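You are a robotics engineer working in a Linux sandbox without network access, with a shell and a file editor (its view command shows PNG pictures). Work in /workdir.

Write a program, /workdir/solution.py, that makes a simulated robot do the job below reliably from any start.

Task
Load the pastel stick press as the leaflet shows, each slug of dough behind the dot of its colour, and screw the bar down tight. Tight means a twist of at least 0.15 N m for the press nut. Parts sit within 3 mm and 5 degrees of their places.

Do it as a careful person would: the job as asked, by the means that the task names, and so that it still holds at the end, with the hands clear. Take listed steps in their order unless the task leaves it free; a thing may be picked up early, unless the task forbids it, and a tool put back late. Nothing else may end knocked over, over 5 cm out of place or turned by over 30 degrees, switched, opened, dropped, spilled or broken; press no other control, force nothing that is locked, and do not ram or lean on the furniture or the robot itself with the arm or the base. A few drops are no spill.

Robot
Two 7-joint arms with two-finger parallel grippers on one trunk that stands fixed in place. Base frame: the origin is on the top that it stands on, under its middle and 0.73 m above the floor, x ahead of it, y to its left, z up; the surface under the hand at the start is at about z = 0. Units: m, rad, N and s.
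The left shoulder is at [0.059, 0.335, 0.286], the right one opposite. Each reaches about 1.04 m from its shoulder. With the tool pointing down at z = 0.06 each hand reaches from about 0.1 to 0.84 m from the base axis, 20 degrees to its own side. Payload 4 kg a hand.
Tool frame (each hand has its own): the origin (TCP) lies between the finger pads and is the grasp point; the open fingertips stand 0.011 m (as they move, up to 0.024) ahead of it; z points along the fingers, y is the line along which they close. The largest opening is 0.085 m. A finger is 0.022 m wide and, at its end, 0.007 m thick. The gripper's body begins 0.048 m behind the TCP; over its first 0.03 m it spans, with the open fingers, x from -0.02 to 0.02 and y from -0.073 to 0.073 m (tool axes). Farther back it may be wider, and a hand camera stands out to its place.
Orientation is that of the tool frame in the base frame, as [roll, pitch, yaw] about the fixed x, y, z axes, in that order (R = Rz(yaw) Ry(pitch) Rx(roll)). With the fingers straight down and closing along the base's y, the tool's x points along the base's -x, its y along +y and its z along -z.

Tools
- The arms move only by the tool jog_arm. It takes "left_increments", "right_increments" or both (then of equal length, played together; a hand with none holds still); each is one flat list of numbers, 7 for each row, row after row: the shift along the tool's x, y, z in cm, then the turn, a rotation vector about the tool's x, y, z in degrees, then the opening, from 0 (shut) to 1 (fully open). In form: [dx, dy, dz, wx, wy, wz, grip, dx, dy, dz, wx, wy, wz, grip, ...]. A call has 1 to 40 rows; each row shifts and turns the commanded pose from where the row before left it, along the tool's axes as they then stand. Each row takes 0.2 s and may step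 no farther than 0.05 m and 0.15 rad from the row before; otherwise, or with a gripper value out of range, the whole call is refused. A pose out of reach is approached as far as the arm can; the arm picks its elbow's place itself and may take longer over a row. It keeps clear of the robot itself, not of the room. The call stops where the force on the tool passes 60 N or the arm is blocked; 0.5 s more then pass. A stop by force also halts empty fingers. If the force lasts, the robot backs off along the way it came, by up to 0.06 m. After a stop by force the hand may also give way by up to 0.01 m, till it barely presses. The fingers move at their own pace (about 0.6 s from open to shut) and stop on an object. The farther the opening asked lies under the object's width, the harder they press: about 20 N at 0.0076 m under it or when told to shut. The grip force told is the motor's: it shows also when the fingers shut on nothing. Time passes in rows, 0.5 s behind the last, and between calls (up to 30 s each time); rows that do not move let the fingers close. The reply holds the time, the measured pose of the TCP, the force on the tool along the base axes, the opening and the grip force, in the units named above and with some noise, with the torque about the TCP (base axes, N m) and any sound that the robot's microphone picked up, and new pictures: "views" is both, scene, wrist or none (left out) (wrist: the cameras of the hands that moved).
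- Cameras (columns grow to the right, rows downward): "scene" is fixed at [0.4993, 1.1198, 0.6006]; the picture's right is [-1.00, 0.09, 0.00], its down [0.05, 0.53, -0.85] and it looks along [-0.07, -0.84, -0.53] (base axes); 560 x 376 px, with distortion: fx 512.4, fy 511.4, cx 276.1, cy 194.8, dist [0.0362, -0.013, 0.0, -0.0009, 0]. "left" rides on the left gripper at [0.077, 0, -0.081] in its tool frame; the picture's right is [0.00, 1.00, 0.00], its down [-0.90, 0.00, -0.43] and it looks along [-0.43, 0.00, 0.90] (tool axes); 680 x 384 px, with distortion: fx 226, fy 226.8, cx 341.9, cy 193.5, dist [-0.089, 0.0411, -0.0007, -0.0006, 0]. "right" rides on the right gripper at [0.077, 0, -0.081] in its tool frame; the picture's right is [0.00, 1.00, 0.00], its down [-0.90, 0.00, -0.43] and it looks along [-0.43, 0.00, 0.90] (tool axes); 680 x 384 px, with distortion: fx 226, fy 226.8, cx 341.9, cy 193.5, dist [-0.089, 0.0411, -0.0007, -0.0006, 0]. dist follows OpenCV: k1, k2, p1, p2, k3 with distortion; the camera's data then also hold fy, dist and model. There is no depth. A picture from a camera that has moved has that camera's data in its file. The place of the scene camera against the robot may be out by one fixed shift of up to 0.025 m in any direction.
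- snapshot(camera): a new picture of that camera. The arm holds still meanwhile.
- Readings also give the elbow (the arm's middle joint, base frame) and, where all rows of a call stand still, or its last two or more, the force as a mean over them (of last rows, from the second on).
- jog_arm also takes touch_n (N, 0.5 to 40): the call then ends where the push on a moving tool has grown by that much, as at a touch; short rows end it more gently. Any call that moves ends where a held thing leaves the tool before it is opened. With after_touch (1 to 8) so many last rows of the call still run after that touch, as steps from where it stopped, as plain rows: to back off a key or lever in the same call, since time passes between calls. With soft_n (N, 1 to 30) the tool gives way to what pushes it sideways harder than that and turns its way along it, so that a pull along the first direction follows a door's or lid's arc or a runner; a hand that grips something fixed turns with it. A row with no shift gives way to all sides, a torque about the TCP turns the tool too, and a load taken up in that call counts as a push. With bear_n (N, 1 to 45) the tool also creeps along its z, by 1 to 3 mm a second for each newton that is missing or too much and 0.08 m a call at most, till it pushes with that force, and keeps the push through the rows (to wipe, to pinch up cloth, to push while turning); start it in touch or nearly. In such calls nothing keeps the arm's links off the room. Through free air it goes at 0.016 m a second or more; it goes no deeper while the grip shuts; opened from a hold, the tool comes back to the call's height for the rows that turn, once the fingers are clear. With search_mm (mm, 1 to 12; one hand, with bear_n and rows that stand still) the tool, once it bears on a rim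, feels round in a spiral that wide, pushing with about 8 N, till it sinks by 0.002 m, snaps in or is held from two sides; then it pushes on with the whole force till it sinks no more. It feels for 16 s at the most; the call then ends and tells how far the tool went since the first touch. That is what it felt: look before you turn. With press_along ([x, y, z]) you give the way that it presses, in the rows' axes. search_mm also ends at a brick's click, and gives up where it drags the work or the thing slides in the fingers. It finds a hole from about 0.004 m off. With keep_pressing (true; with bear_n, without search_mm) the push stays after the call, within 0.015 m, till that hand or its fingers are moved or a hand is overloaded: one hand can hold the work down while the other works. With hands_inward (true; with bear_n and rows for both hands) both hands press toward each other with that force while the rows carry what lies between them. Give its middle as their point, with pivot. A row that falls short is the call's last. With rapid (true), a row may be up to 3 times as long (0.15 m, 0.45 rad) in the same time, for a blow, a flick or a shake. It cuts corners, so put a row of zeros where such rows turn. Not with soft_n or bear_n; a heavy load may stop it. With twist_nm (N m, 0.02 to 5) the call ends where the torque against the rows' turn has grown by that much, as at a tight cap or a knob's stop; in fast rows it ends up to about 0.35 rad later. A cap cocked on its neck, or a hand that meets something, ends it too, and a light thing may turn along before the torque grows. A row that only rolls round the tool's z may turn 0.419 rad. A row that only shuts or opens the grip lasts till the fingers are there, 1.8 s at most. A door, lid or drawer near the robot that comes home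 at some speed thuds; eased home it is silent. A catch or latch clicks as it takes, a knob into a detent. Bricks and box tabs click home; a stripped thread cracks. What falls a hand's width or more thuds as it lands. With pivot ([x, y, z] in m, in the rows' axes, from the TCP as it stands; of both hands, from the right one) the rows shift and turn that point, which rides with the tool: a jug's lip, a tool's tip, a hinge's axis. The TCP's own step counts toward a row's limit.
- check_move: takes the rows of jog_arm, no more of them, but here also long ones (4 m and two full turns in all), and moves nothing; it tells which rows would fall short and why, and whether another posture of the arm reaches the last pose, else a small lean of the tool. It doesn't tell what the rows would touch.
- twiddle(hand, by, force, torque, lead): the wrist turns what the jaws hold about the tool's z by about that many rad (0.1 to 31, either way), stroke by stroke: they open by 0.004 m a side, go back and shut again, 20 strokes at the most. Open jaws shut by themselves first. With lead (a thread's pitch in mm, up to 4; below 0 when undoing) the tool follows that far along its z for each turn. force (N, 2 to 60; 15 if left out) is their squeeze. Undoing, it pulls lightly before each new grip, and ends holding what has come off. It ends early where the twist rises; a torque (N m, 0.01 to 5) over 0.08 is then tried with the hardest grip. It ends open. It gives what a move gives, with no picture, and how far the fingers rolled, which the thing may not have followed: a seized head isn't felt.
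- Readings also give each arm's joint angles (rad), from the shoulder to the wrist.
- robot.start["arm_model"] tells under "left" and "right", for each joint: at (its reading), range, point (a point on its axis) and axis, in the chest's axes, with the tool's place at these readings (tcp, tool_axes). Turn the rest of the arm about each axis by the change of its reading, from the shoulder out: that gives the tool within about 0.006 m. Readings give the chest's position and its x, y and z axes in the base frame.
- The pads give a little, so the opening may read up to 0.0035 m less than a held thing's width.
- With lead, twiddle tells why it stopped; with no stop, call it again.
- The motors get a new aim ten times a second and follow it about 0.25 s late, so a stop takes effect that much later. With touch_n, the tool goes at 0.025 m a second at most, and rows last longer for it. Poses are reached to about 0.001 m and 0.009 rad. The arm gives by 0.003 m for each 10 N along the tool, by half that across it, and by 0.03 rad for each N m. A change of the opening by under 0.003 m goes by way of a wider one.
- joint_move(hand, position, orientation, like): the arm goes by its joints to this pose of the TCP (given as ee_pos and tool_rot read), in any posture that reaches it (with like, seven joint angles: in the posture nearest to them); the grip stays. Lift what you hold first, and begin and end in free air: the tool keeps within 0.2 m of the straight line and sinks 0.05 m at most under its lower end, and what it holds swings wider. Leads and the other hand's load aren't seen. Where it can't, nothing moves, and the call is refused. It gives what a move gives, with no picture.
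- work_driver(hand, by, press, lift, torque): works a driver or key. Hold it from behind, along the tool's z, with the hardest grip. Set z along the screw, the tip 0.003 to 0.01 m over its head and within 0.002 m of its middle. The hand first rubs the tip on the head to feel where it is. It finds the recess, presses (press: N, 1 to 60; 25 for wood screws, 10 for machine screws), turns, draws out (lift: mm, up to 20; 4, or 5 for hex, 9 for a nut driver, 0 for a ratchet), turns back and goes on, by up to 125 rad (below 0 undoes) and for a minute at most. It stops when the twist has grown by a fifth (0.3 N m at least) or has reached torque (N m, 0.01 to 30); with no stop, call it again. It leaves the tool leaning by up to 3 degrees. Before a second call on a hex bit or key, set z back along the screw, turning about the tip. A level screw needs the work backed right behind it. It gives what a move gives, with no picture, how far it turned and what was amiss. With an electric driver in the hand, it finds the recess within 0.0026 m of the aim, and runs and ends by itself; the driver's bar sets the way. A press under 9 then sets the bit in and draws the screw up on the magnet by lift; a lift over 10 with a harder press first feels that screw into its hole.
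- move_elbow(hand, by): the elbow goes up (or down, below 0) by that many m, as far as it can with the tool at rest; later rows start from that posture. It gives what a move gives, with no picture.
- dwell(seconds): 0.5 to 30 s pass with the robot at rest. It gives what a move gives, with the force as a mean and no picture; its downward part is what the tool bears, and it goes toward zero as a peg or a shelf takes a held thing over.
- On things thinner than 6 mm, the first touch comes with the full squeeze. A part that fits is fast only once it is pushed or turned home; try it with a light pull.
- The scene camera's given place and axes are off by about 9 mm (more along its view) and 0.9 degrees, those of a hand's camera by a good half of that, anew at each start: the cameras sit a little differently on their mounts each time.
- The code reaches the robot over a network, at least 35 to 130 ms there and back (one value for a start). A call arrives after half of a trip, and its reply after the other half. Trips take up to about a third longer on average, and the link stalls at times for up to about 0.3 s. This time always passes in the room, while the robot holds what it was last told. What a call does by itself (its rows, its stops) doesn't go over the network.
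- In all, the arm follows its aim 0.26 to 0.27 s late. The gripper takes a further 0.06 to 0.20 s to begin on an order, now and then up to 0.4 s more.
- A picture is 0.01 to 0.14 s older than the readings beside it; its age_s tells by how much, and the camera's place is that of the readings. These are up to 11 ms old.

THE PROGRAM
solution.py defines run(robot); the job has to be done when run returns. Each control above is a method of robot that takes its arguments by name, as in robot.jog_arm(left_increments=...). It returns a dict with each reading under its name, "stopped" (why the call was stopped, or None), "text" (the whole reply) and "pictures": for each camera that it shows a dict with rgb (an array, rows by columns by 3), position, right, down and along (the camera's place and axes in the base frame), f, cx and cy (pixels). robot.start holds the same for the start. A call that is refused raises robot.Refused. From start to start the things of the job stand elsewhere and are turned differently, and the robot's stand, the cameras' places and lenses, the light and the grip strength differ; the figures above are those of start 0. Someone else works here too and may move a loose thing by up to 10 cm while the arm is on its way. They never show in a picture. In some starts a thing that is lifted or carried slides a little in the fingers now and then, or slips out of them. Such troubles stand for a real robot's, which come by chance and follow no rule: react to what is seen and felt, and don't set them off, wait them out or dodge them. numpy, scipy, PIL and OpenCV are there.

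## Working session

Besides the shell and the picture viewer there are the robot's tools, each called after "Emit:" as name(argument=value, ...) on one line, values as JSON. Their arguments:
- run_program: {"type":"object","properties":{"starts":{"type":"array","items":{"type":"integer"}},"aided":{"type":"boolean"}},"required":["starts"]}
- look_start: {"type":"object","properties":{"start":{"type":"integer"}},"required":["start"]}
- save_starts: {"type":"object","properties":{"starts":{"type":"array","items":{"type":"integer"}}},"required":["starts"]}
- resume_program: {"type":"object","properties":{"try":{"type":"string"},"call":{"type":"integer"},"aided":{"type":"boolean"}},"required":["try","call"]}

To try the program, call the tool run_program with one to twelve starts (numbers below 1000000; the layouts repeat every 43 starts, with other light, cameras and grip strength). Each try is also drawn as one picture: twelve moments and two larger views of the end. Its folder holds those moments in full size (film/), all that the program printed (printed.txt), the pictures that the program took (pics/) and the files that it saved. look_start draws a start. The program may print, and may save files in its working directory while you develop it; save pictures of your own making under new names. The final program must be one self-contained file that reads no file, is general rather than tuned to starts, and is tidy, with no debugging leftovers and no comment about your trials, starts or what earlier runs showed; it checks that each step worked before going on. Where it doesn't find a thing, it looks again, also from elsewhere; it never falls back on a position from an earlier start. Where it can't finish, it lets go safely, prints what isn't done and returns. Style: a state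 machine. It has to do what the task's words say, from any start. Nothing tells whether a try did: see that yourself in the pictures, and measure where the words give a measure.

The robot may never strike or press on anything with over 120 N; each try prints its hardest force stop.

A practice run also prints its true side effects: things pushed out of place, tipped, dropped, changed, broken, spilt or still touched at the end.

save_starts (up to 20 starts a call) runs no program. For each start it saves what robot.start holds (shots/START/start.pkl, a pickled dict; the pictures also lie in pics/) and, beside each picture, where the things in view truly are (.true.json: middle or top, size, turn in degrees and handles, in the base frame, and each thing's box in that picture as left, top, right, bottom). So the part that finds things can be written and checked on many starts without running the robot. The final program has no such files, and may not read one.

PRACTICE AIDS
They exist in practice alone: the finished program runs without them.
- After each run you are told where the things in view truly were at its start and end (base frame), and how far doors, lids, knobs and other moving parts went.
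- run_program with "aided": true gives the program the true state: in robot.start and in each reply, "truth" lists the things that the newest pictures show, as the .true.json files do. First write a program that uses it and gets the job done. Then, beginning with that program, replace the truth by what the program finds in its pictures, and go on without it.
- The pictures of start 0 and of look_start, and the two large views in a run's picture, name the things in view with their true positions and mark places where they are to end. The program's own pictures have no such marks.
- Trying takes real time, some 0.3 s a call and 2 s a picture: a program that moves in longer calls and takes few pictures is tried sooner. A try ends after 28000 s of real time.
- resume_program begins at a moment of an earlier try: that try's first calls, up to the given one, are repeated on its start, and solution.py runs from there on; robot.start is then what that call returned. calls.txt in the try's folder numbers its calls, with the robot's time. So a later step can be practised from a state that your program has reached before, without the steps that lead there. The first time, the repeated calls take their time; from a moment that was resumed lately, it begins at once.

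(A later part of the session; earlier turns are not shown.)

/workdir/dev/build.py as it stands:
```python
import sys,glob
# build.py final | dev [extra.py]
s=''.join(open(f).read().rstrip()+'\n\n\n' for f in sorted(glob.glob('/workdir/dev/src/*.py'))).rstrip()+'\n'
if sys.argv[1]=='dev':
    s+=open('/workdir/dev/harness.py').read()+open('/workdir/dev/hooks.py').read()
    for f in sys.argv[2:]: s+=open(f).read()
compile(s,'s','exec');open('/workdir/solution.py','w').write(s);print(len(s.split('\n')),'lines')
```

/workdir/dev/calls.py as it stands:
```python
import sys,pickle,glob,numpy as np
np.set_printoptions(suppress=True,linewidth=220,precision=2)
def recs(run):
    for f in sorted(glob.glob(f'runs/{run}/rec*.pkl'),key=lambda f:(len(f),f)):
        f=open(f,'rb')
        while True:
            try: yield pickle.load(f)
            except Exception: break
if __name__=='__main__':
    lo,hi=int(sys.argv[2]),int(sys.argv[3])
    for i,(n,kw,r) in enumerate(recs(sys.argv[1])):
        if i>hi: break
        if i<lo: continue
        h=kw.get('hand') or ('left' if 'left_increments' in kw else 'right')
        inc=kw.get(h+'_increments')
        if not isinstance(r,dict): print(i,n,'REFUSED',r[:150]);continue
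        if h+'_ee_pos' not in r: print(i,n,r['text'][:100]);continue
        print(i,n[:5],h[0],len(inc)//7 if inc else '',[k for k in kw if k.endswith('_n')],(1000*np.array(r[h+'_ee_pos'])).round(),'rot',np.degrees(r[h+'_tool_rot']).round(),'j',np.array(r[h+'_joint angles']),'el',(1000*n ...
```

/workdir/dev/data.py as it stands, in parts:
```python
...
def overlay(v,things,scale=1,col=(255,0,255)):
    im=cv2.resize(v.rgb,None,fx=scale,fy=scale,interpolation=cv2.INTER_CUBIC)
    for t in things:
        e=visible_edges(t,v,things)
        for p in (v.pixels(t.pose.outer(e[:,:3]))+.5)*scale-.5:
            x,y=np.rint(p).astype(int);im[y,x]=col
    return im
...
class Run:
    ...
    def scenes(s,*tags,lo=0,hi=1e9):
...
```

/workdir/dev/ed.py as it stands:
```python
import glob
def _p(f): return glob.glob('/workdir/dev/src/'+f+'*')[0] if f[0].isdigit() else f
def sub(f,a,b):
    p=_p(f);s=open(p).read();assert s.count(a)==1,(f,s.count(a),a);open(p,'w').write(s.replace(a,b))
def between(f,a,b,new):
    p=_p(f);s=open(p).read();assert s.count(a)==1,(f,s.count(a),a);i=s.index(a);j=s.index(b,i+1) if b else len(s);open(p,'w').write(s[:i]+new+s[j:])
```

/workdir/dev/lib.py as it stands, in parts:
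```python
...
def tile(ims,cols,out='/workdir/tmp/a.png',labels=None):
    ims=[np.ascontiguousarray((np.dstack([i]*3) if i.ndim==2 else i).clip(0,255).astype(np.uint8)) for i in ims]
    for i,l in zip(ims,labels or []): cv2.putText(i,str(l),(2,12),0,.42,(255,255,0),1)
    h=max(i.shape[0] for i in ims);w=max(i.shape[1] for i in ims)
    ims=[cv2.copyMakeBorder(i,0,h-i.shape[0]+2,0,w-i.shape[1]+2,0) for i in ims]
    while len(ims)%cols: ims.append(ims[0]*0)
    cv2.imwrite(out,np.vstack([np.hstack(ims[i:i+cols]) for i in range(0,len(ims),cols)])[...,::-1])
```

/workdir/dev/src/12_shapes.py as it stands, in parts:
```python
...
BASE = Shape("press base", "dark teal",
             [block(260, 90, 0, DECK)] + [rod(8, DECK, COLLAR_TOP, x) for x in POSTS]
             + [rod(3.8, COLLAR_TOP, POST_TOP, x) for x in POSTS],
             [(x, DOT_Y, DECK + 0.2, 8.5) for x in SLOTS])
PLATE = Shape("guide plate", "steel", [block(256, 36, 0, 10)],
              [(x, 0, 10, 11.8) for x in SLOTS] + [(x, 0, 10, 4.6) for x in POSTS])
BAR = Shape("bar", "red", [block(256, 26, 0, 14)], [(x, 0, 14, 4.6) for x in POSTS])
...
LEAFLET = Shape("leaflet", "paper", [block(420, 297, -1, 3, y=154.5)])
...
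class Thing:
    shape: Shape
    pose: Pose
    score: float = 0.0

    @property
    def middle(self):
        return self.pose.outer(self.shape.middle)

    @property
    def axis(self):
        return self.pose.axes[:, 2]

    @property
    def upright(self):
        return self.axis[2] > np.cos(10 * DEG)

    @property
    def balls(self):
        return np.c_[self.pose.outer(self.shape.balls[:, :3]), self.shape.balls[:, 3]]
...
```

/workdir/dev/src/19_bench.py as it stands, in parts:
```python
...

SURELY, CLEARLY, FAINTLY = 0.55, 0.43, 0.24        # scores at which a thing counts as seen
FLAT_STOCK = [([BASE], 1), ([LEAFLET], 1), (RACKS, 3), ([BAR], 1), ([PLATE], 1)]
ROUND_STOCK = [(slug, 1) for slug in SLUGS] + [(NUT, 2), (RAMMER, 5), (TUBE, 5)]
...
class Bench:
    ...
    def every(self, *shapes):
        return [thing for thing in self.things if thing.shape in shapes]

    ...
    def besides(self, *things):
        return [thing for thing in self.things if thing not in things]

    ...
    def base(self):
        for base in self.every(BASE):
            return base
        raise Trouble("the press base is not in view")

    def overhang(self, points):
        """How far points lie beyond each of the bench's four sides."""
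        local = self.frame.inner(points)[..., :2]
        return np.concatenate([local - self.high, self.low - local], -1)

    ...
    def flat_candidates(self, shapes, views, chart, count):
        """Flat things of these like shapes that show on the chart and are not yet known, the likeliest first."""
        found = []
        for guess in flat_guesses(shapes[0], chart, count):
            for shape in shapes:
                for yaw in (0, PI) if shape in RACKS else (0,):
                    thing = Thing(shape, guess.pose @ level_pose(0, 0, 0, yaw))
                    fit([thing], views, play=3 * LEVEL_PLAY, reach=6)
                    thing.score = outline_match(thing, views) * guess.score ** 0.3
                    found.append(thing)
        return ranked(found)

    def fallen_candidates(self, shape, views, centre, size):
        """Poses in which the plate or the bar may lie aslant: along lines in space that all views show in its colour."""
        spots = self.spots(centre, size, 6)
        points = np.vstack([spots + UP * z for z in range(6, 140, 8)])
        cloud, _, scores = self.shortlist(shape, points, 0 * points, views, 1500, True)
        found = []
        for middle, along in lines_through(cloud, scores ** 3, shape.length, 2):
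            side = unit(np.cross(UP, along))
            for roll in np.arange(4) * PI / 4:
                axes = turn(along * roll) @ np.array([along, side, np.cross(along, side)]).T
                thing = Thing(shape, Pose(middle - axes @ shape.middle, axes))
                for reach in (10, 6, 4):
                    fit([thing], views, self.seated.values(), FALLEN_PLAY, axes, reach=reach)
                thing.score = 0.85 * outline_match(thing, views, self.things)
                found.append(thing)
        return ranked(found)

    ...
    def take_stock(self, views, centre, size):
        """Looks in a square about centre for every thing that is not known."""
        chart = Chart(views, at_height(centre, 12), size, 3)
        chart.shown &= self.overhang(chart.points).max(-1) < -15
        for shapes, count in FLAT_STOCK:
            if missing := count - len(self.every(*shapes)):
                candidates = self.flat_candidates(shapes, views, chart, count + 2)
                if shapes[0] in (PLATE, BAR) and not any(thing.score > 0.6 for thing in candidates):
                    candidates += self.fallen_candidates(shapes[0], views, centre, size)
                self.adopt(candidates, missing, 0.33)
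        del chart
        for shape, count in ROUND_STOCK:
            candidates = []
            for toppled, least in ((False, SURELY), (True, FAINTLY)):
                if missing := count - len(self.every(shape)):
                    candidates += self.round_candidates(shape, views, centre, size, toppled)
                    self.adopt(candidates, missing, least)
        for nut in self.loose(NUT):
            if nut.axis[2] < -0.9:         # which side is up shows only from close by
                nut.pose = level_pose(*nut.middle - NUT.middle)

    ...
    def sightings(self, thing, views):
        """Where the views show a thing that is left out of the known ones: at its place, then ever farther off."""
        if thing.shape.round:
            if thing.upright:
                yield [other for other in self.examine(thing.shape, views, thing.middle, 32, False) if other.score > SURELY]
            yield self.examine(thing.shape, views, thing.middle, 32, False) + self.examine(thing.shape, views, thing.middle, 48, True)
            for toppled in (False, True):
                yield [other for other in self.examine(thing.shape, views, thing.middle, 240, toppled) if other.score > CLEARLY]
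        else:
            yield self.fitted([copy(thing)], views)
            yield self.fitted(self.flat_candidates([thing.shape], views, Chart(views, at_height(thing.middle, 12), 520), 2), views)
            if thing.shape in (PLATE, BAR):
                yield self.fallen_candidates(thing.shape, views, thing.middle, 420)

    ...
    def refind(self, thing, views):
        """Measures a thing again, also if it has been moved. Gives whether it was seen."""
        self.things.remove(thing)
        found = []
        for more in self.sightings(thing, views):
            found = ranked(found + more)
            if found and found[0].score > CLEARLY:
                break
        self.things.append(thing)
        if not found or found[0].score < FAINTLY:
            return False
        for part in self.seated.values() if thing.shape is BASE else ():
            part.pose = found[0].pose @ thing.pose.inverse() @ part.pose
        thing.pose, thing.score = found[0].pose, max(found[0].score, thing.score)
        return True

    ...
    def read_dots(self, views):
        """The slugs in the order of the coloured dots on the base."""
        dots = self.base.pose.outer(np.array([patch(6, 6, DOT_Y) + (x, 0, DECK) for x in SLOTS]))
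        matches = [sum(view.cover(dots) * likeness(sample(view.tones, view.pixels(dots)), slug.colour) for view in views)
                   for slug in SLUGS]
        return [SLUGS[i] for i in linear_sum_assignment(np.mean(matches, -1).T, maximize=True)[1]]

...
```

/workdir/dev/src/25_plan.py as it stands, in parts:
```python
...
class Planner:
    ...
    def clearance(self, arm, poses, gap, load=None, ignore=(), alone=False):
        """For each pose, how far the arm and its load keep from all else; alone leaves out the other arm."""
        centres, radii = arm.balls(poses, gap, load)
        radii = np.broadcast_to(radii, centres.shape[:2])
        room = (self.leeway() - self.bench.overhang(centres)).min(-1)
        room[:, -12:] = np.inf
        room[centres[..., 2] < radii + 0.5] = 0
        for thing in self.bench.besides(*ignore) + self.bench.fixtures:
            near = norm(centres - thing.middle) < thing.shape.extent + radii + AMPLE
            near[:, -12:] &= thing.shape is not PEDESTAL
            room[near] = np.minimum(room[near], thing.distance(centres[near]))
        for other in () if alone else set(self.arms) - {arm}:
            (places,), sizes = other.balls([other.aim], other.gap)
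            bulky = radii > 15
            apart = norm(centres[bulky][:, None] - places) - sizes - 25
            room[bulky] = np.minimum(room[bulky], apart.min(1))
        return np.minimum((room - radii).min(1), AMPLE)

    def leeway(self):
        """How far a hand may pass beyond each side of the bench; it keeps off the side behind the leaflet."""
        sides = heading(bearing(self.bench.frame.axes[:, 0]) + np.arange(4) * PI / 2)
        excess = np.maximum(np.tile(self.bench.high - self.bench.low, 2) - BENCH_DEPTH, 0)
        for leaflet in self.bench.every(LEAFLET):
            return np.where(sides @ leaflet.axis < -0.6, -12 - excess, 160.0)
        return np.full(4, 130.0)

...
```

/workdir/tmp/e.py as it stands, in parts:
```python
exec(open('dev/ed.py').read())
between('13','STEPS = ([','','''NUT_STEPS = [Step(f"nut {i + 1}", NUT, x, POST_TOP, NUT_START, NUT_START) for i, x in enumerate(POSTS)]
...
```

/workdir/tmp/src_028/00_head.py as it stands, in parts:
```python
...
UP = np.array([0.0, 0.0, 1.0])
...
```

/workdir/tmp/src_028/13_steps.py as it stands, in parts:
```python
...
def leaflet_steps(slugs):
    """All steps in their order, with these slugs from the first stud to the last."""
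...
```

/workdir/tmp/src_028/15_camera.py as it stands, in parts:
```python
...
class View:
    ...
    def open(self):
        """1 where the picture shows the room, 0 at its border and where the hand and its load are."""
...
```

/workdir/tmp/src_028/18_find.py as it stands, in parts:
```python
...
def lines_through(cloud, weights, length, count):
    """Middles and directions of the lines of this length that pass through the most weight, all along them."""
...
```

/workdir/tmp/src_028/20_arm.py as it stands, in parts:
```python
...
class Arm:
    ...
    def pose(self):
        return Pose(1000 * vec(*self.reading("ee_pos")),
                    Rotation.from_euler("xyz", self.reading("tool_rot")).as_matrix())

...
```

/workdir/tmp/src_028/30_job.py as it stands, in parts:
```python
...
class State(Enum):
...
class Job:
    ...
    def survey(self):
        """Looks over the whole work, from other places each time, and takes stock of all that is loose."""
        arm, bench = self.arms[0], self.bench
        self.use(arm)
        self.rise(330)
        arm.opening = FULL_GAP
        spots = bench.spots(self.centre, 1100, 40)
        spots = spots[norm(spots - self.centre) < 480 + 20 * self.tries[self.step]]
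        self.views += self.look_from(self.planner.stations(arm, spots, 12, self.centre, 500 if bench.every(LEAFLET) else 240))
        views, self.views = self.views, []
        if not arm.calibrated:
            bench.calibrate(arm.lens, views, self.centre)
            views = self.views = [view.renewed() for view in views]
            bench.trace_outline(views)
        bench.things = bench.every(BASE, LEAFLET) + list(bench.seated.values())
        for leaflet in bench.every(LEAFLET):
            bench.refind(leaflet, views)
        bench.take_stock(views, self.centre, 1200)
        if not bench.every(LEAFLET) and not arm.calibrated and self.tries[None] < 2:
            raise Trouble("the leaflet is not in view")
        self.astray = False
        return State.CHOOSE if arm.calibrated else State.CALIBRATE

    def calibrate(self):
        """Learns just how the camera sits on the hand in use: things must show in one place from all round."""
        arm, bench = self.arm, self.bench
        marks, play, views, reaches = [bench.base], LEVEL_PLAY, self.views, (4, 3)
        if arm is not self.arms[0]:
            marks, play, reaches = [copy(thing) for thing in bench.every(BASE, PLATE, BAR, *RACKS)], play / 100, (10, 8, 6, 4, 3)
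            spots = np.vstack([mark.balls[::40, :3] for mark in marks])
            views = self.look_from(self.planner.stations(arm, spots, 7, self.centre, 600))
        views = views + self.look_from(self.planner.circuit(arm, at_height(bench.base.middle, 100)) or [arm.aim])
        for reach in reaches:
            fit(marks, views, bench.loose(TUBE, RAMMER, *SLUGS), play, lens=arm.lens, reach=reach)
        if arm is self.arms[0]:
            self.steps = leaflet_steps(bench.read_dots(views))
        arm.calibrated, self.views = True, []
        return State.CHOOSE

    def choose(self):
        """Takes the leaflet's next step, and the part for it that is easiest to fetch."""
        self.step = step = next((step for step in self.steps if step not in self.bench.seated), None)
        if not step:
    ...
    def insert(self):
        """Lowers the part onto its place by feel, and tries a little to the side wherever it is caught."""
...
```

View /workdir/tmp/a.png

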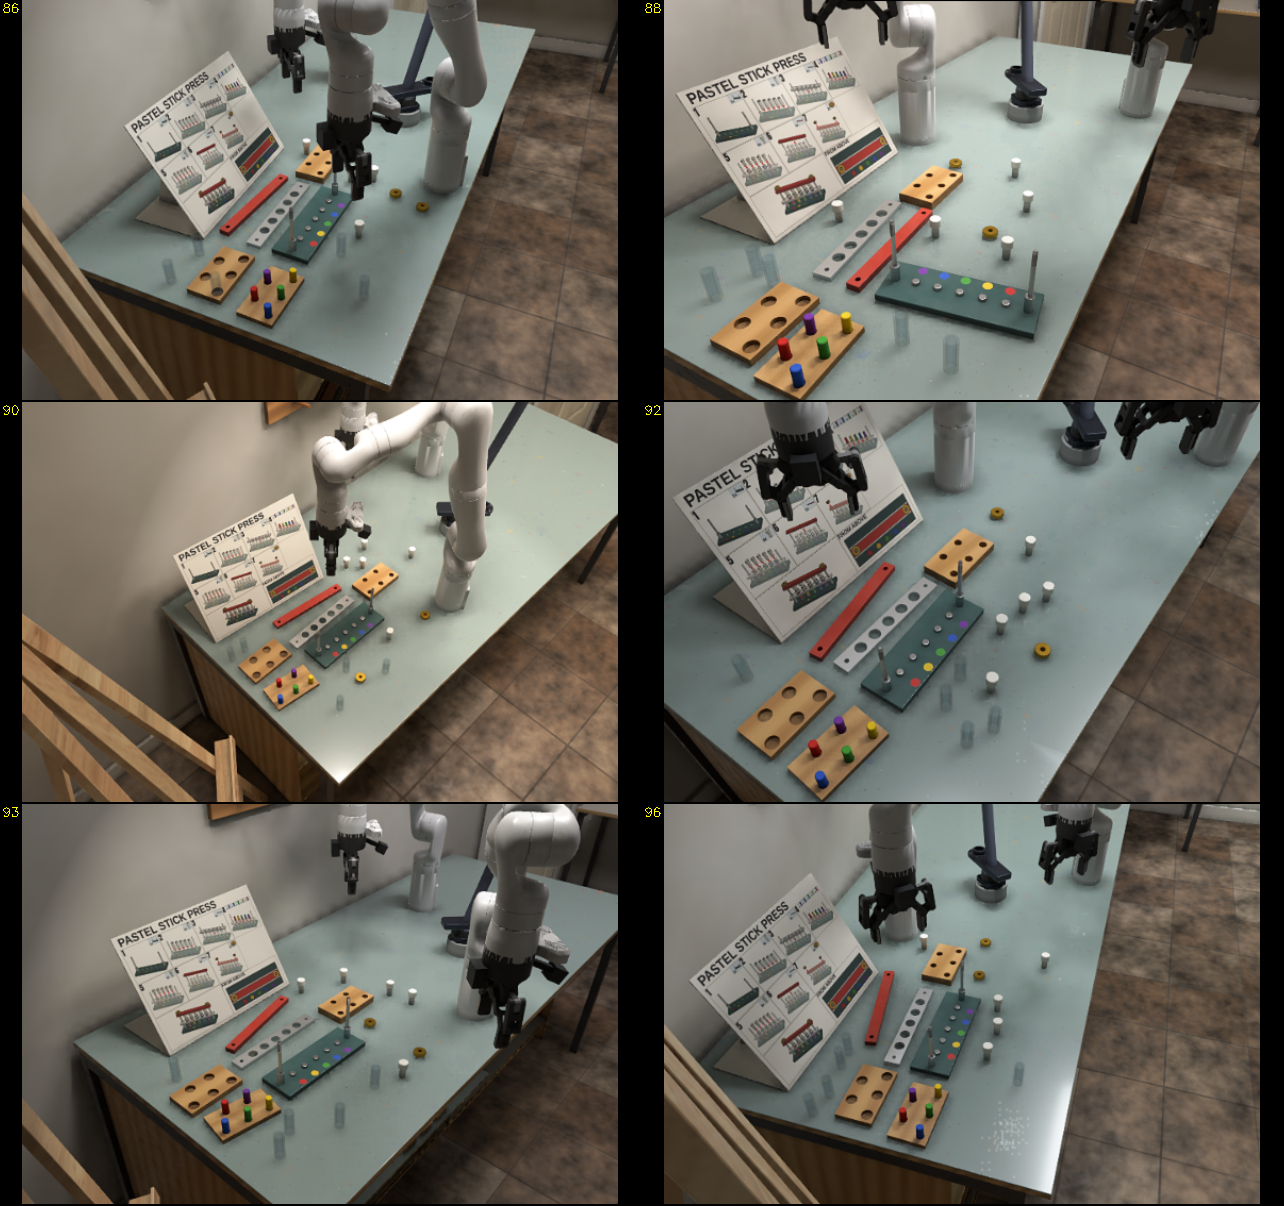

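```bash
cd /workdir; python3 - <<'E'
exec(open('dev/ed.py').read())
sub('25','''        room = (self.leeway() - self.bench.overhang(centres)).min(-1)
''','''        room = (self.leeway() - self.bench.overhang(centres)).min(-1)
        room -= 35 * (centres[..., 2] > 450)       # things may hang on the wall
''')
sub('19','''    def overhang(self, points):''','''    @property
    def complete(self):
        """Whether every one of the parts has shown well."""
        stock = [*ROUND_STOCK, (BAR, 1), (PLATE, 1)]
        return all(sum(thing.score > WELL for thing in self.every(shape)) == count for shape, count in stock)

    def overhang(self, points):''')
sub('19','SURELY, CLEARLY, FAINTLY = 0.55, 0.43, 0.24        #','SURELY, WELL, CLEARLY, FAINTLY = 0.55, 0.48, 0.43, 0.24        #')
sub('30','''        bench.things = bench.every(BASE, LEAFLET) + list(bench.seated.values())
''','''        fixed = bench.every(BASE, LEAFLET) + list(bench.seated.values())
        bench.things = fixed + [thing for thing in bench.besides(*fixed) if thing.score > SURELY and not self.astray]
''')
sub('30','''        if arm is self.arms[0]:
            self.steps = leaflet_steps(bench.read_dots(views))
        arm.calibrated, self.views = True, []
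        return State.CHOOSE
''','''        arm.calibrated, self.views = True, []
        if arm is not self.arms[0]:
            return State.CHOOSE
        self.steps = leaflet_steps(bench.read_dots(views))
        return State.CHOOSE if bench.complete else State.SURVEY
''')
E
cat dev/show.sh; cat dev/hooks.py; cat tmp/drop.py; cat runs/027_start9/printed.txt;  sh dev/show.sh 027_start9 | wc
```

```text
#!/bin/sh
# show.sh run [from] [to] : condensed log
grep -v '^     \|^    lens\|refind press base True\|aligned\|touch False\|CHOOSE\|refind rack\|^   refind rammer True\|slug True\|seat tube . 4\|RECOVER\|VERIFY' runs/$1/log.txt | sed 's/array//g;s/np.float64//g' | cut -c1-190 | sed -n "${2:-1},${3:-9999}p"
import sys as _sys
np.set_printoptions(suppress=True,linewidth=200,precision=1)
cv2.setNumThreads(1)
_G={}
def _true(thing,mid=None):
    mid=thing.middle if mid is None else mid;k=thing.shape.name.split()[-1]
    T=[t for t in _G['rec'].truth or [] if k in t['name']]
    if not T: return ''
    t=min(T,key=lambda t:norm(1000*vec(*t['centre'])-mid));return f"err{mid-1000*vec(*t['centre'])}"+(f" tilt{t['tilt']}" if t['tilt'] else '')
def _after(cls,name,f):
    g=getattr(cls,name)
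    def h(s,*a,**k):
        r=g(s,*a,**k);f(s,r,*a,**k);return r
    setattr(cls,name,h)
def _state(name):
    g=getattr(Job,name)
    def h(s):
        R=_G['rec'];P(f'[{R.n} {R.clock:.0f}s r{_time.time()-R.t0:.0f}] {name.upper()}',s.step.name if s.step and name!='choose' else '')
        try: r=g(s)
        except (Trouble,R.Refused) as e: P(f'!!! [{R.n}] {name} {s.step and s.step.name}:',e);raise
        if name=='survey':
            for t in s.bench.loose(BASE,LEAFLET,PLATE,BAR,*RACKS,*SLUGS,NUT,RAMMER,TUBE): P('    ',t.shape.name,t.middle,round(t.score,2),'' if t.upright else t.axis,_true(t))
            P('    lens',s.arm.lens.error,s.bench.low,s.bench.high)
        if name=='calibrate': P('    lens',s.arm.lens.error,_true(s.bench.base),[x.name[:3] for x in s.steps[6:11]])
        if name=='locate' and s.plan: p=s.plan;P('   plan',p.arm.name,p.grasp.at,'pitch',round(np.arcsin(p.grasp.axes[2,0])/DEG),'open',p.opening,'cost',round(p.cost),'STAGED'*p.staged)
        if name=='pick' and s.arm.load: a=s.arm;P('   held gap',round(a.gap,1),a.load.pose.at,_true(a.load,a.pose.outer(a.load.middle)))
        return r
    setattr(Job,name,h)
for _s in State:
    if _s is not State.DONE: _state(_s.name.lower())
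_after(Bench,'refind',lambda s,r,t,v,*a:P('   refind',t.shape.name,r,t.middle,round(t.score,2),_true(t)))
_after(Job,'align',lambda s,r,p:P('   aligned',_G['rec'].n,(s.arm.pose@s.arm.load.pose).at-p.at,'aim',s.arm.aim.at-s.arm.pose.at,_true(s.arm.load,s.arm.pose.outer(s.arm.load.middle))))
_after(Arm,'move',lambda s,r,p,**k:'touch_n' in k and P('   touch',r,s.pose.at-p.at,'foot',s.load and round((s.pose@s.load.pose).at[2],1),'F',s.reading('force')))
_ALL=[BASE,PLATE,BAR,LEAFLET,*RACKS,TUBE,RAMMER,NUT,*SLUGS];_SN=open('snap.pkl','wb')
def _t(t): return t and (_ALL.index(t.shape),t.pose.at,t.pose.axes,t.score)
def _snap(tag,views,part=None):
    j=_G['job'];b=j.bench
    _pickle.dump(dict(tag=tag,step=j.step and j.step.name,views=[(getattr(v,'n',None),_t(v.load)) for v in views],arm=j.arm.name,lens=j.arm.lens.error,things=[_t(t) for t in b.things],seated=[t in b.seated.values() for t in b.things],part=_t(part),index=b.things.index(part) if part in b.things else None,load=_t(j.arm.load),outline=(b.frame.axes,b.low,b.high)),_SN);_SN.flush()
def _before(cls,name,f):
    g=getattr(cls,name)
    def h(s,*a,**k):
        f(s,*a,**k);return g(s,*a,**k)
    setattr(cls,name,h)
_after(Arm,'view',lambda s,r:setattr(r,'n',_G['rec'].i))
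_after(View,'renewed',lambda s,r:setattr(r,'n',s.n))
_before(Bench,'refind',lambda s,t,v,*a:_snap('refind',v,t))
_before(Bench,'shows',lambda s,t,v:_snap('moved',v,t))
_before(Bench,'check_seat',lambda s,st,v:_snap('sits',v,Thing(st.shape,s.base.pose@level_pose(st.x,0,st.seat))))
_before(Bench,'take_stock',lambda s,v,*a:_snap('stock',v))
_before(Bench,'examine',lambda s,sh,v,c,size,t:size==60 and _snap('examine',v,Thing(sh,Pose(c-sh.middle,np.eye(3)))))
_after(Bench,'examine',lambda s,r,sh,v,c,size,t:size==60 and P('   examine',c,len(v),[(x.middle,x.axis,round(x.score,2),_true(x)) for x in r[:1]]))
_after(Bench,'shows',lambda s,r,t,v:r or P('   DOUBT',round(outline_match(t,v,s.things),2),_true(t)))
_after(Bench,'check_seat',lambda s,r,st,v,h=None:P('   seat',st.name,len(v),r and round(s.seated[st].score,2),r and st.shape is NUT and s.base.pose.inner(s.seated[st].pose.at)))
_after(Arm,'twiddle',lambda s,r,*a:P('   twiddle',a,r,s.pose.at,s.reading('joint angles')))
def run(robot):
    _G['rec']=R=_Rec(robot)
    try: _G['job']=Job(R);_G['job'].run()
    except Exception: P(_tb.format_exc());print(_tb.format_exc()[-600:])
    P('END',R.n,R.clock,round(_time.time()-R.t0))
# forced drops (dev only). _DROP: chance per step name prefix
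_DROP={'tub':.12,'red':.17,'yel':.17,'gre':.17,'blu':.17,'pur':.17,'ram':.12,'nut':.3,'gui':.5,'bar':.5}
_CHEAT=True;_LIMIT=2600
_trav=Job.travel;_done=set()
def _travel(s,goal,look=False):
    a=s.arm;R=_G['rec'];rng=_G.setdefault('rng',np.random.default_rng(int(R.start['pictures']['scene']['rgb'].sum())))
    if a.load and s.step not in _done:
        _done.add(s.step)
        if rng.random()<_DROP.get(s.step.name[:3],0) and _time.time()-R.t0<_LIMIT:
            rows=paced(a.aim,s.planner.route(a,goal),ease=2.0);k=int(rng.integers(1,max(2,len(rows)-4)))
            rr=a.rows(rows[:k+4])[:40]
            for _,row in rr[k:]: row[6]=min(1,(s.plan.width+8)/FULL_GAP)
            s.link.call('jog_arm',views='none',**a.increments(rr));a.aim=a.pose;a.set_opening(a.opening)
            P('   FORCED DROP',s.step.name,k,len(rows),a.pose.at);s.check_hold()
    return _trav(s,goal,look)
Job.travel=_travel
def _stock(s,r,v,*a):
    T={}
    for x in v: T.update({tuple(t['centre']):t['name'] for t in x.truth or [] if t['name'].split()[-1] in('tube','slug','rammer')})
    P('   unexplained truth',[(n,c) for c,n in T.items() if all(norm(t.middle-1000*vec(*c))>8 for t in s.things)])
_after(Bench,'take_stock',_stock)
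_after(Arm,'view',lambda s,r:setattr(r,'truth',_G['rec'].truth))
_after(View,'renewed',lambda s,r:setattr(r,'truth',s.truth))
_ch=Job.choose
Job.choose=lambda s:State.RETIRE if _time.time()-_G['rec'].t0>_LIMIT+900 else _ch(s)
MOST_TRIES=7
Job.screw=lambda s:State.RETIRE
insert: the guide plate has left the fingers
search: no guide plate is in view and in reach
search: no guide plate is in view and in reach
insert: the rammer has left the fingers
insert: the nut has left the fingers
Not done: tightening the nuts
    220    1649    9003
```

```bash
cd /workdir; grep -n -i "plate" runs/027_start9/log.txt | sed 's/array//g;s/np.float64//g' | cut -c1-200; echo; grep -n -B14 -A12 "no rammer" runs/027_start14/log.txt | sed 's/array//g;s/np.float64//g' | cut -c1-170; echo;  grep -n -B14 -A3 "set_down" runs/027_start12/log.txt | sed 's/array//g;s/np.float64//g' | cut -c1-170; echo;  grep -n -B10 -A3 "held thing" runs/027_start17/log.txt | sed 's/array//g;s/np.float64//g' | cut -c1-200
```

```text
10:     guide plate [543.8 334.9   5. ] 0.67  
123:[116 314s r369] LOCATE guide plate
124:   refind guide plate True [544.2 334.8   5. ] 0.67 
127:[121 328s r378] PICK guide plate
130:[127 338s r384] INSERT guide plate
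132:   FORCED DROP guide plate 22 31 [523.  297.3 134.1]
133:!!! [129] insert guide plate: the guide plate has left the fingers
134:[129 346s r389] RECOVER guide plate
135:[131 348s r390] INSPECT guide plate
137:   seat guide plate 4 False False
138:[138 375s r403] SURVEY guide plate
147:     guide plate [538.9 284.8   5. ] 0.34  
162:[151 419s r467] SEARCH guide plate
163:   refind guide plate True [502.3 278.6   5. ] 0.26 
164:!!! [155] search guide plate: no guide plate is in view and in reach
165:[155 462s r489] RECOVER guide plate
166:[156 467s r491] INSPECT guide plate
168:   seat guide plate 4 False False
169:[162 489s r504] SURVEY guide plate
178:     guide plate [538.6 285.1   5. ] 0.37  
193:[178 541s r580] SEARCH guide plate
194:   refind guide plate True [536.9 289.4   5. ] 0.31 
195:!!! [182] search guide plate: no guide plate is in view and in reach
196:[182 587s r605] RECOVER guide plate
197:[183 592s r607] INSPECT guide plate
199:   seat guide plate 4 False False
200:[189 615s r621] SURVEY guide plate
209:     guide plate [538.2 285.3   5. ] 0.34  
224:[205 668s r682] SEARCH guide plate
225:   refind guide plate True [538.5 289.2  14.2] 0.67 
227:[209 712s r704] LOCATE guide plate
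228:   refind guide plate True [538.2 289.3  13.9] 0.69 
231:[214 732s r715] PICK guide plate
234:[220 742s r722] INSERT guide plate
239:[227 765s r739] VERIFY guide plate
241:   seat guide plate 2 0.67 False

374-[387 1048s r877] PICK rammer 4
375-   touch False [-1.1  0.2 -0.6] foot None F [0.8, -0.7, 0.0]
376-   held gap 21.7 [ 8.2  0.  49.6] err[0.5 0.4 0.2]
377-[393 1058s r882] INSERT rammer 4
378-   refind press base True [487.4 504.3  67. ] 0.68 err[0.4 0.3 0. ]
379-   touch False [-0.3 -0.4  0.6] foot 80.6 F [0.6, -0.3, -0.6]
380-   aligned 395 [-0.1 -0.3  0.6] aim [ 0.2  0.2 -0.3] err[ 0.7  0.6 -0.4] tilt1
381-   touch False [0.2 0.1 2.4] foot 62.1 F [-0.7, 0.7, 4.2]
382-[398 1070s r890] VERIFY rammer 4
383-   refind press base True [487.9 504.   67. ] 0.68 err[ 0.9 -0.   0. ]
384-   seat rammer 4 2 0.47 False
385-[400 1075s r894] CHOOSE 
386-[400 1075s r895] SEARCH rammer 5
387-   refind rammer False [603.5 199.9  17.3] 0.0 err[179.5  40.9  -4.7]
388:!!! [404] search rammer 5: no rammer is in view and in reach
389-[404 1096s r908] RECOVER rammer 5
390-[405 1099s r910] INSPECT rammer 5
391-   refind press base True [487.4 504.2  67. ] 0.68 err[0.4 0.2 0. ]
392-   seat rammer 1 4 0.48 False
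393-   seat rammer 2 4 0.54 False
394-   seat rammer 3 4 0.59 False
395-   seat rammer 4 4 0.5 False
396-   seat rammer 5 4 False False
397-[411 1121s r922] SURVEY rammer 5
398-   refind leaflet True [770.5 334.  134.6] 0.71 
399-   unexplained truth []
400-     press base [487.4 504.2  67. ] 0.68  err[0.4 0.2 0. ]

381-   refind press base True [470.4 402.8  67. ] 0.66 err[ 0.4 -0.2 -0. ]
382-   seat rammer 4 2 0.57 False
383-[395 1037s r869] CHOOSE 
384-[395 1037s r871] LOCATE rammer 5
385-   refind rammer True [471.9 229.2  10.4] 0.79 err[0.9 0.2 0.4] tilt83
386-   refind bar True [591.8 274.5   7. ] 0.72 
387-   refind rack True [360.6 183.9  10. ] 0.71 
388-   plan left [487.4 251.   24. ] pitch 58 open 35.6 cost 49 STAGED
389-[398 1051s r880] PICK rammer 5
390-   touch False [ 0.6 -0.5 -0.4] foot None F [0.8, 0.7, 0.1]
391-   held gap 21.4 [11.6 -0.  49.7] err[1.3 1.  0.5] tilt83
392-[404 1062s r886] SET_DOWN rammer 5
393-  [405 jog_arm] ['heard: thud']
394-   FORCED DROP rammer 5 25 35 [399.4 514.3 107.1]
395:!!! [406] set_down rammer 5: the rammer has left the fingers
396-[406 1071s r891] RECOVER rammer 5
397-[408 1074s r892] INSPECT rammer 5
398-   refind press base True [469.8 403.1  67. ] 0.66 err[-0.2  0.1 -0. ]

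114-   refind bar True [ 329.1 -498.     7. ] 0.67 
115-   refind nut True [ 477.5 -417.9    7. ] 0.7 
116-   plan right [ 403.8 -477.6   25. ] pitch 0 open 50.0 cost 8 
117-[116 310s r316] PICK guide plate
118-   touch False [-0.1 -0.1 -0. ] foot None F [-1.0, 0.0, -0.2]
119-   held gap 36.2 [ 0.   0.  25.1] 
120-[122 319s r321] INSERT guide plate
121-   refind press base True [ 495.7 -237.7   67. ] 0.67 err[0.7 0.3 0. ]
122-   touch False [0.8 1.1 0.2] foot 138.2 F [0.0, 0.2, -2.3]
123-   aligned 128 [ 0.  -0.2 -0.5] aim [-0.2  0.3  0.6] 
124:  [129 jog_arm] ['stopped in row 21 (right hand): the held thing left the tool; the commanded pose is now the measured one']
125:!!! [129] insert guide plate: the right arm stopped: stopped in row 21 (right hand): the held thing left the tool; the commanded pose is now the measured one
126-[129 340s r337] RECOVER guide plate
127-[131 343s r338] INSPECT guide plate
128-   refind press base True [ 495.4 -238.    67. ] 0.67 err[0.4 0.  0. ]
```

```bash
cd /workdir; sed -n 128,160p runs/027_start17/log.txt | cut -c1-150 | grep -v '^     '; python3 dev/calls.py 027_start17 127 131; cat > tmp/q.py <<'E'
import sys;sys.path.insert(0,'dev');from data import *
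R=Run('027_start9')
o=[o for o in R.scenes('refind',lo=150,hi=160) if o.part.shape is PLATE][0]
tile([overlay(v,[o.part]) for v in o.views],2)
E
python3 tmp/q.py
```

```text
   refind press base True [ 495.4 -238.    67. ] 0.67 err[0.4 0.  0. ]
   seat guide plate 4 0.75 False
   refind press base True [ 495.2 -238.    67. ] 0.67 err[ 0.2 -0.   0. ]
   seat guide plate 2 0.75 False
[140 378s r360] SURVEY guide plate
   refind leaflet True [ 255.9 -624.1  134.6] 0.62 
   unexplained truth []
    lens [-2.4  6.7 -4.1  2.  -8.3 -0.2  0.5 -0.9 -0.1] [-402.2 -438.6] [948.4 364.2]
[153 422s r418] CHOOSE 
[153 422s r418] LOCATE red slug
   refind red slug True [ 610.8 -561.2   24. ] 0.73 err[-0.2 -0.2 -0. ]
   refind rack True [ 611.7 -526.4    6. ] 0.66 
   refind yellow slug True [ 595.2 -471.9   24. ] 0.71 err[-0.8  0.1 -0. ]
   refind green slug True [ 629.  -511.8   24. ] 0.65 err[-0.   0.2 -0. ]
   refind blue slug True [ 662.5 -551.4   24. ] 0.7 err[-0.5 -0.4 -0. ]
127 jog_a r 1 [] [ 496. -238.  165.] rot [180.  -0.  63.] j [-0.35  0.64 -0.88  1.71  0.55  1.05  0.39] el [ 291. -424.  627.] gap 36 F [ 0.  0. -2.]  
128 jog_a r 1 [] [ 496. -238.  165.] rot [180.  -0.  63.] j [-0.35  0.64 -0.88  1.71  0.55  1.05  0.39] el [ 291. -424.  627.] gap 36 F [ 0. -0. -2.]  
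129 jog_a r 32 ['touch_n', 'soft_n'] [ 496. -237.  107.] rot [180.  -0.  63.] j [-0.3   0.72 -0.79  1.78  0.63  0.91  0.32] el [ 322. -418.  603.] gap 27 F [ 0.  0. -0.] stopped in row 21 (right hand): the held thing left the tool; the comm 
130 jog_a r 2 [] [ 496. -237.  107.] rot [180.  -0.  63.] j [-0.3   0.72 -0.79  1.78  0.63  0.91  0.32] el [ 322. -418.  603.] gap 50 F [ 1.  0. -1.]  
131 jog_a r 6 [] [ 495. -236.  200.] rot [180.  -0.  63.] j [-0.36  0.59 -0.89  1.66  0.49  1.13  0.43] el [ 272. -419.  641.] gap 50 F [-1.  0.  1.]  
```

View /workdir/tmp/a.png

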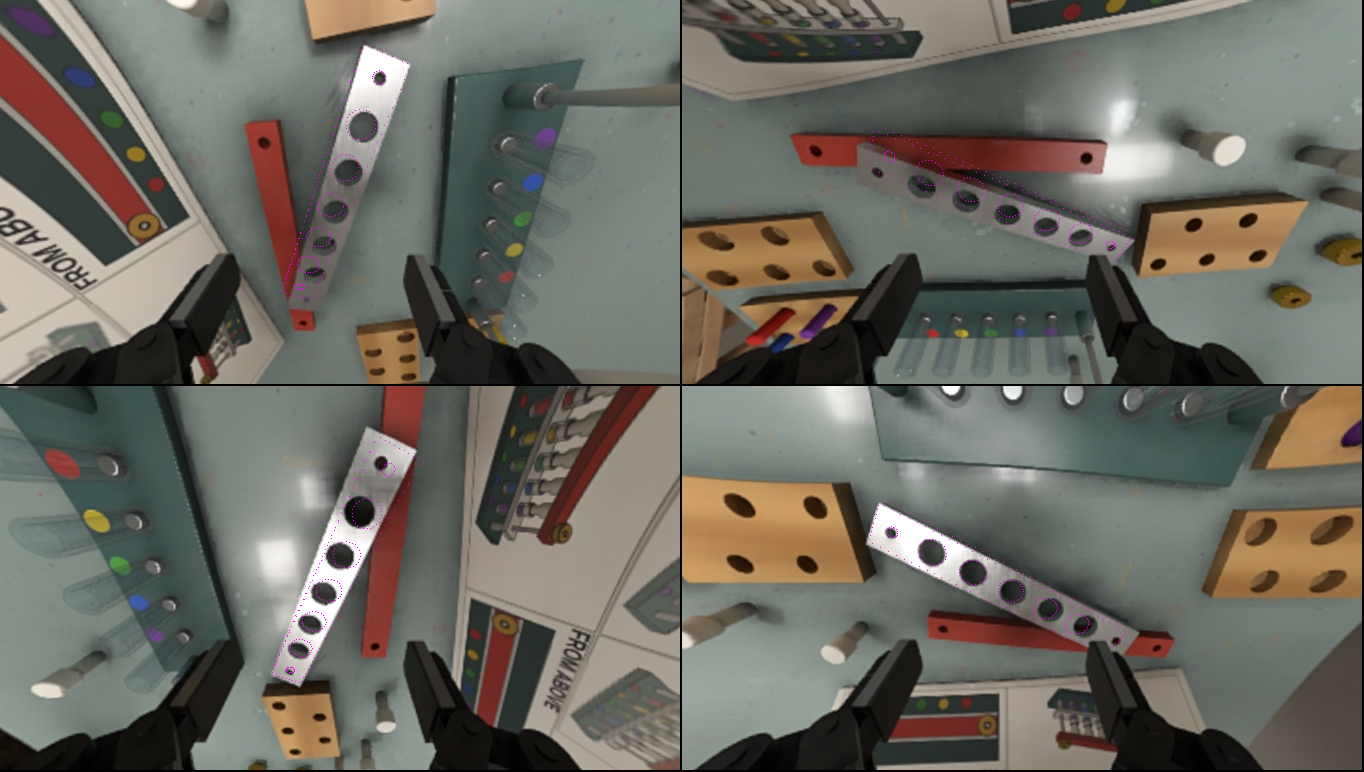

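```bash
cd /workdir; python3 - <<'E'
exec(open('dev/ed.py').read())
sub('19','''    def fallen_candidates(self, shape, views, centre, size):
        """Poses in which the plate or the bar may lie aslant: along lines in space that all views show in its colour."""
''','''    def fallen_candidates(self, shape, views, centre, size, guesses):
        """Poses in which the plate or the bar may lie aslant: near the guesses, and where all views show its colour."""
''')
sub('19','''        found = []
        for middle, along in lines_through(cloud, scores ** 3, shape.length, 2):
''','''        found, lines = [], [(guess.middle + UP * 7, guess.pose.axes[:, 0]) for guess in guesses]
        for middle, along in lines + lines_through(cloud, scores ** 3, shape.length, 2):
''')
sub('19','self.fallen_candidates(shapes[0], views, centre, size)','self.fallen_candidates(shapes[0], views, centre, size, candidates[:1])')
sub('19','self.fallen_candidates(thing.shape, views, thing.middle, 420)','self.fallen_candidates(thing.shape, views, thing.middle, 420, [thing])')
sub('19','''            if found and found[0].score > CLEARLY:
''','''            if found and found[0].score > (SURELY if thing.shape in (PLATE, BAR) else CLEARLY):
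''')
E
cat > tmp/q.py <<'E'
import sys;sys.path.insert(0,'dev');from data import *
R=Run('027_start9')
for o in R.scenes('refind',lo=150,hi=212):
    if o.part.shape is PLATE: t=time.time();print(o.bench.refind(o.part,o.views),o.part.middle,o.part.axis,o.part.score,time.time()-t)
for o in R.scenes('stock',lo=150,hi=212):
    o.bench.take_stock(o.views,o.bench.base.middle,1200);print([(t.middle,t.axis,t.score) for t in o.bench.every(PLATE,BAR)])
E
python3 tmp/q.py; grep -h "refind guide plate\|refind bar" runs/02[467]*/log.txt | awk '{print $NF=="" ? $(NF-1) : $0}' | grep -o '\] 0\.[0-9]*' | sort | uniq -c | tr '\n' ' '
```

```text
True [538.28 289.23  14.37] [-0.09  0.12  0.99] 0.6697402092248965 2.6523616313934326
True [538.21 289.22  14.3 ] [-0.09  0.12  0.99] 0.6742975627413641 3.7843592166900635
True [538.47 289.18  14.2 ] [-0.09  0.11  0.99] 0.6678745208554644 3.9782238006591797
[(array([608.02, 277.81,   6.85]), array([ 0., -0.,  1.]), np.float64(0.5566415734260826)), (array([538.25, 289.15,  13.72]), array([-0.09,  0.12,  0.99]), np.float64(0.6524876830081423))]
[(array([608.08, 277.76,   6.52]), array([ 0., -0.,  1.]), np.float64(0.5396752728986853)), (array([538.2 , 289.21,  13.58]), array([-0.09,  0.13,  0.99]), np.float64(0.6582310856794458))]
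[(array([607.81, 277.76,   6.95]), array([0., 0., 1.]), np.float64(0.5383414994704308)), (array([538.16, 289.15,  13.82]), array([-0.09,  0.12,  0.99]), np.float64(0.6548835631133106))]
      1 ] 0.26       1 ] 0.31       1 ] 0.64       5 ] 0.65       3 ] 0.66       8 ] 0.67      21 ] 0.68      30 ] 0.69      24 ] 0.7       8 ] 0.71       5 ] 0.72 
```

```bash
cd /workdir; python3 dev/build.py dev
```

```text
2192 lines
```

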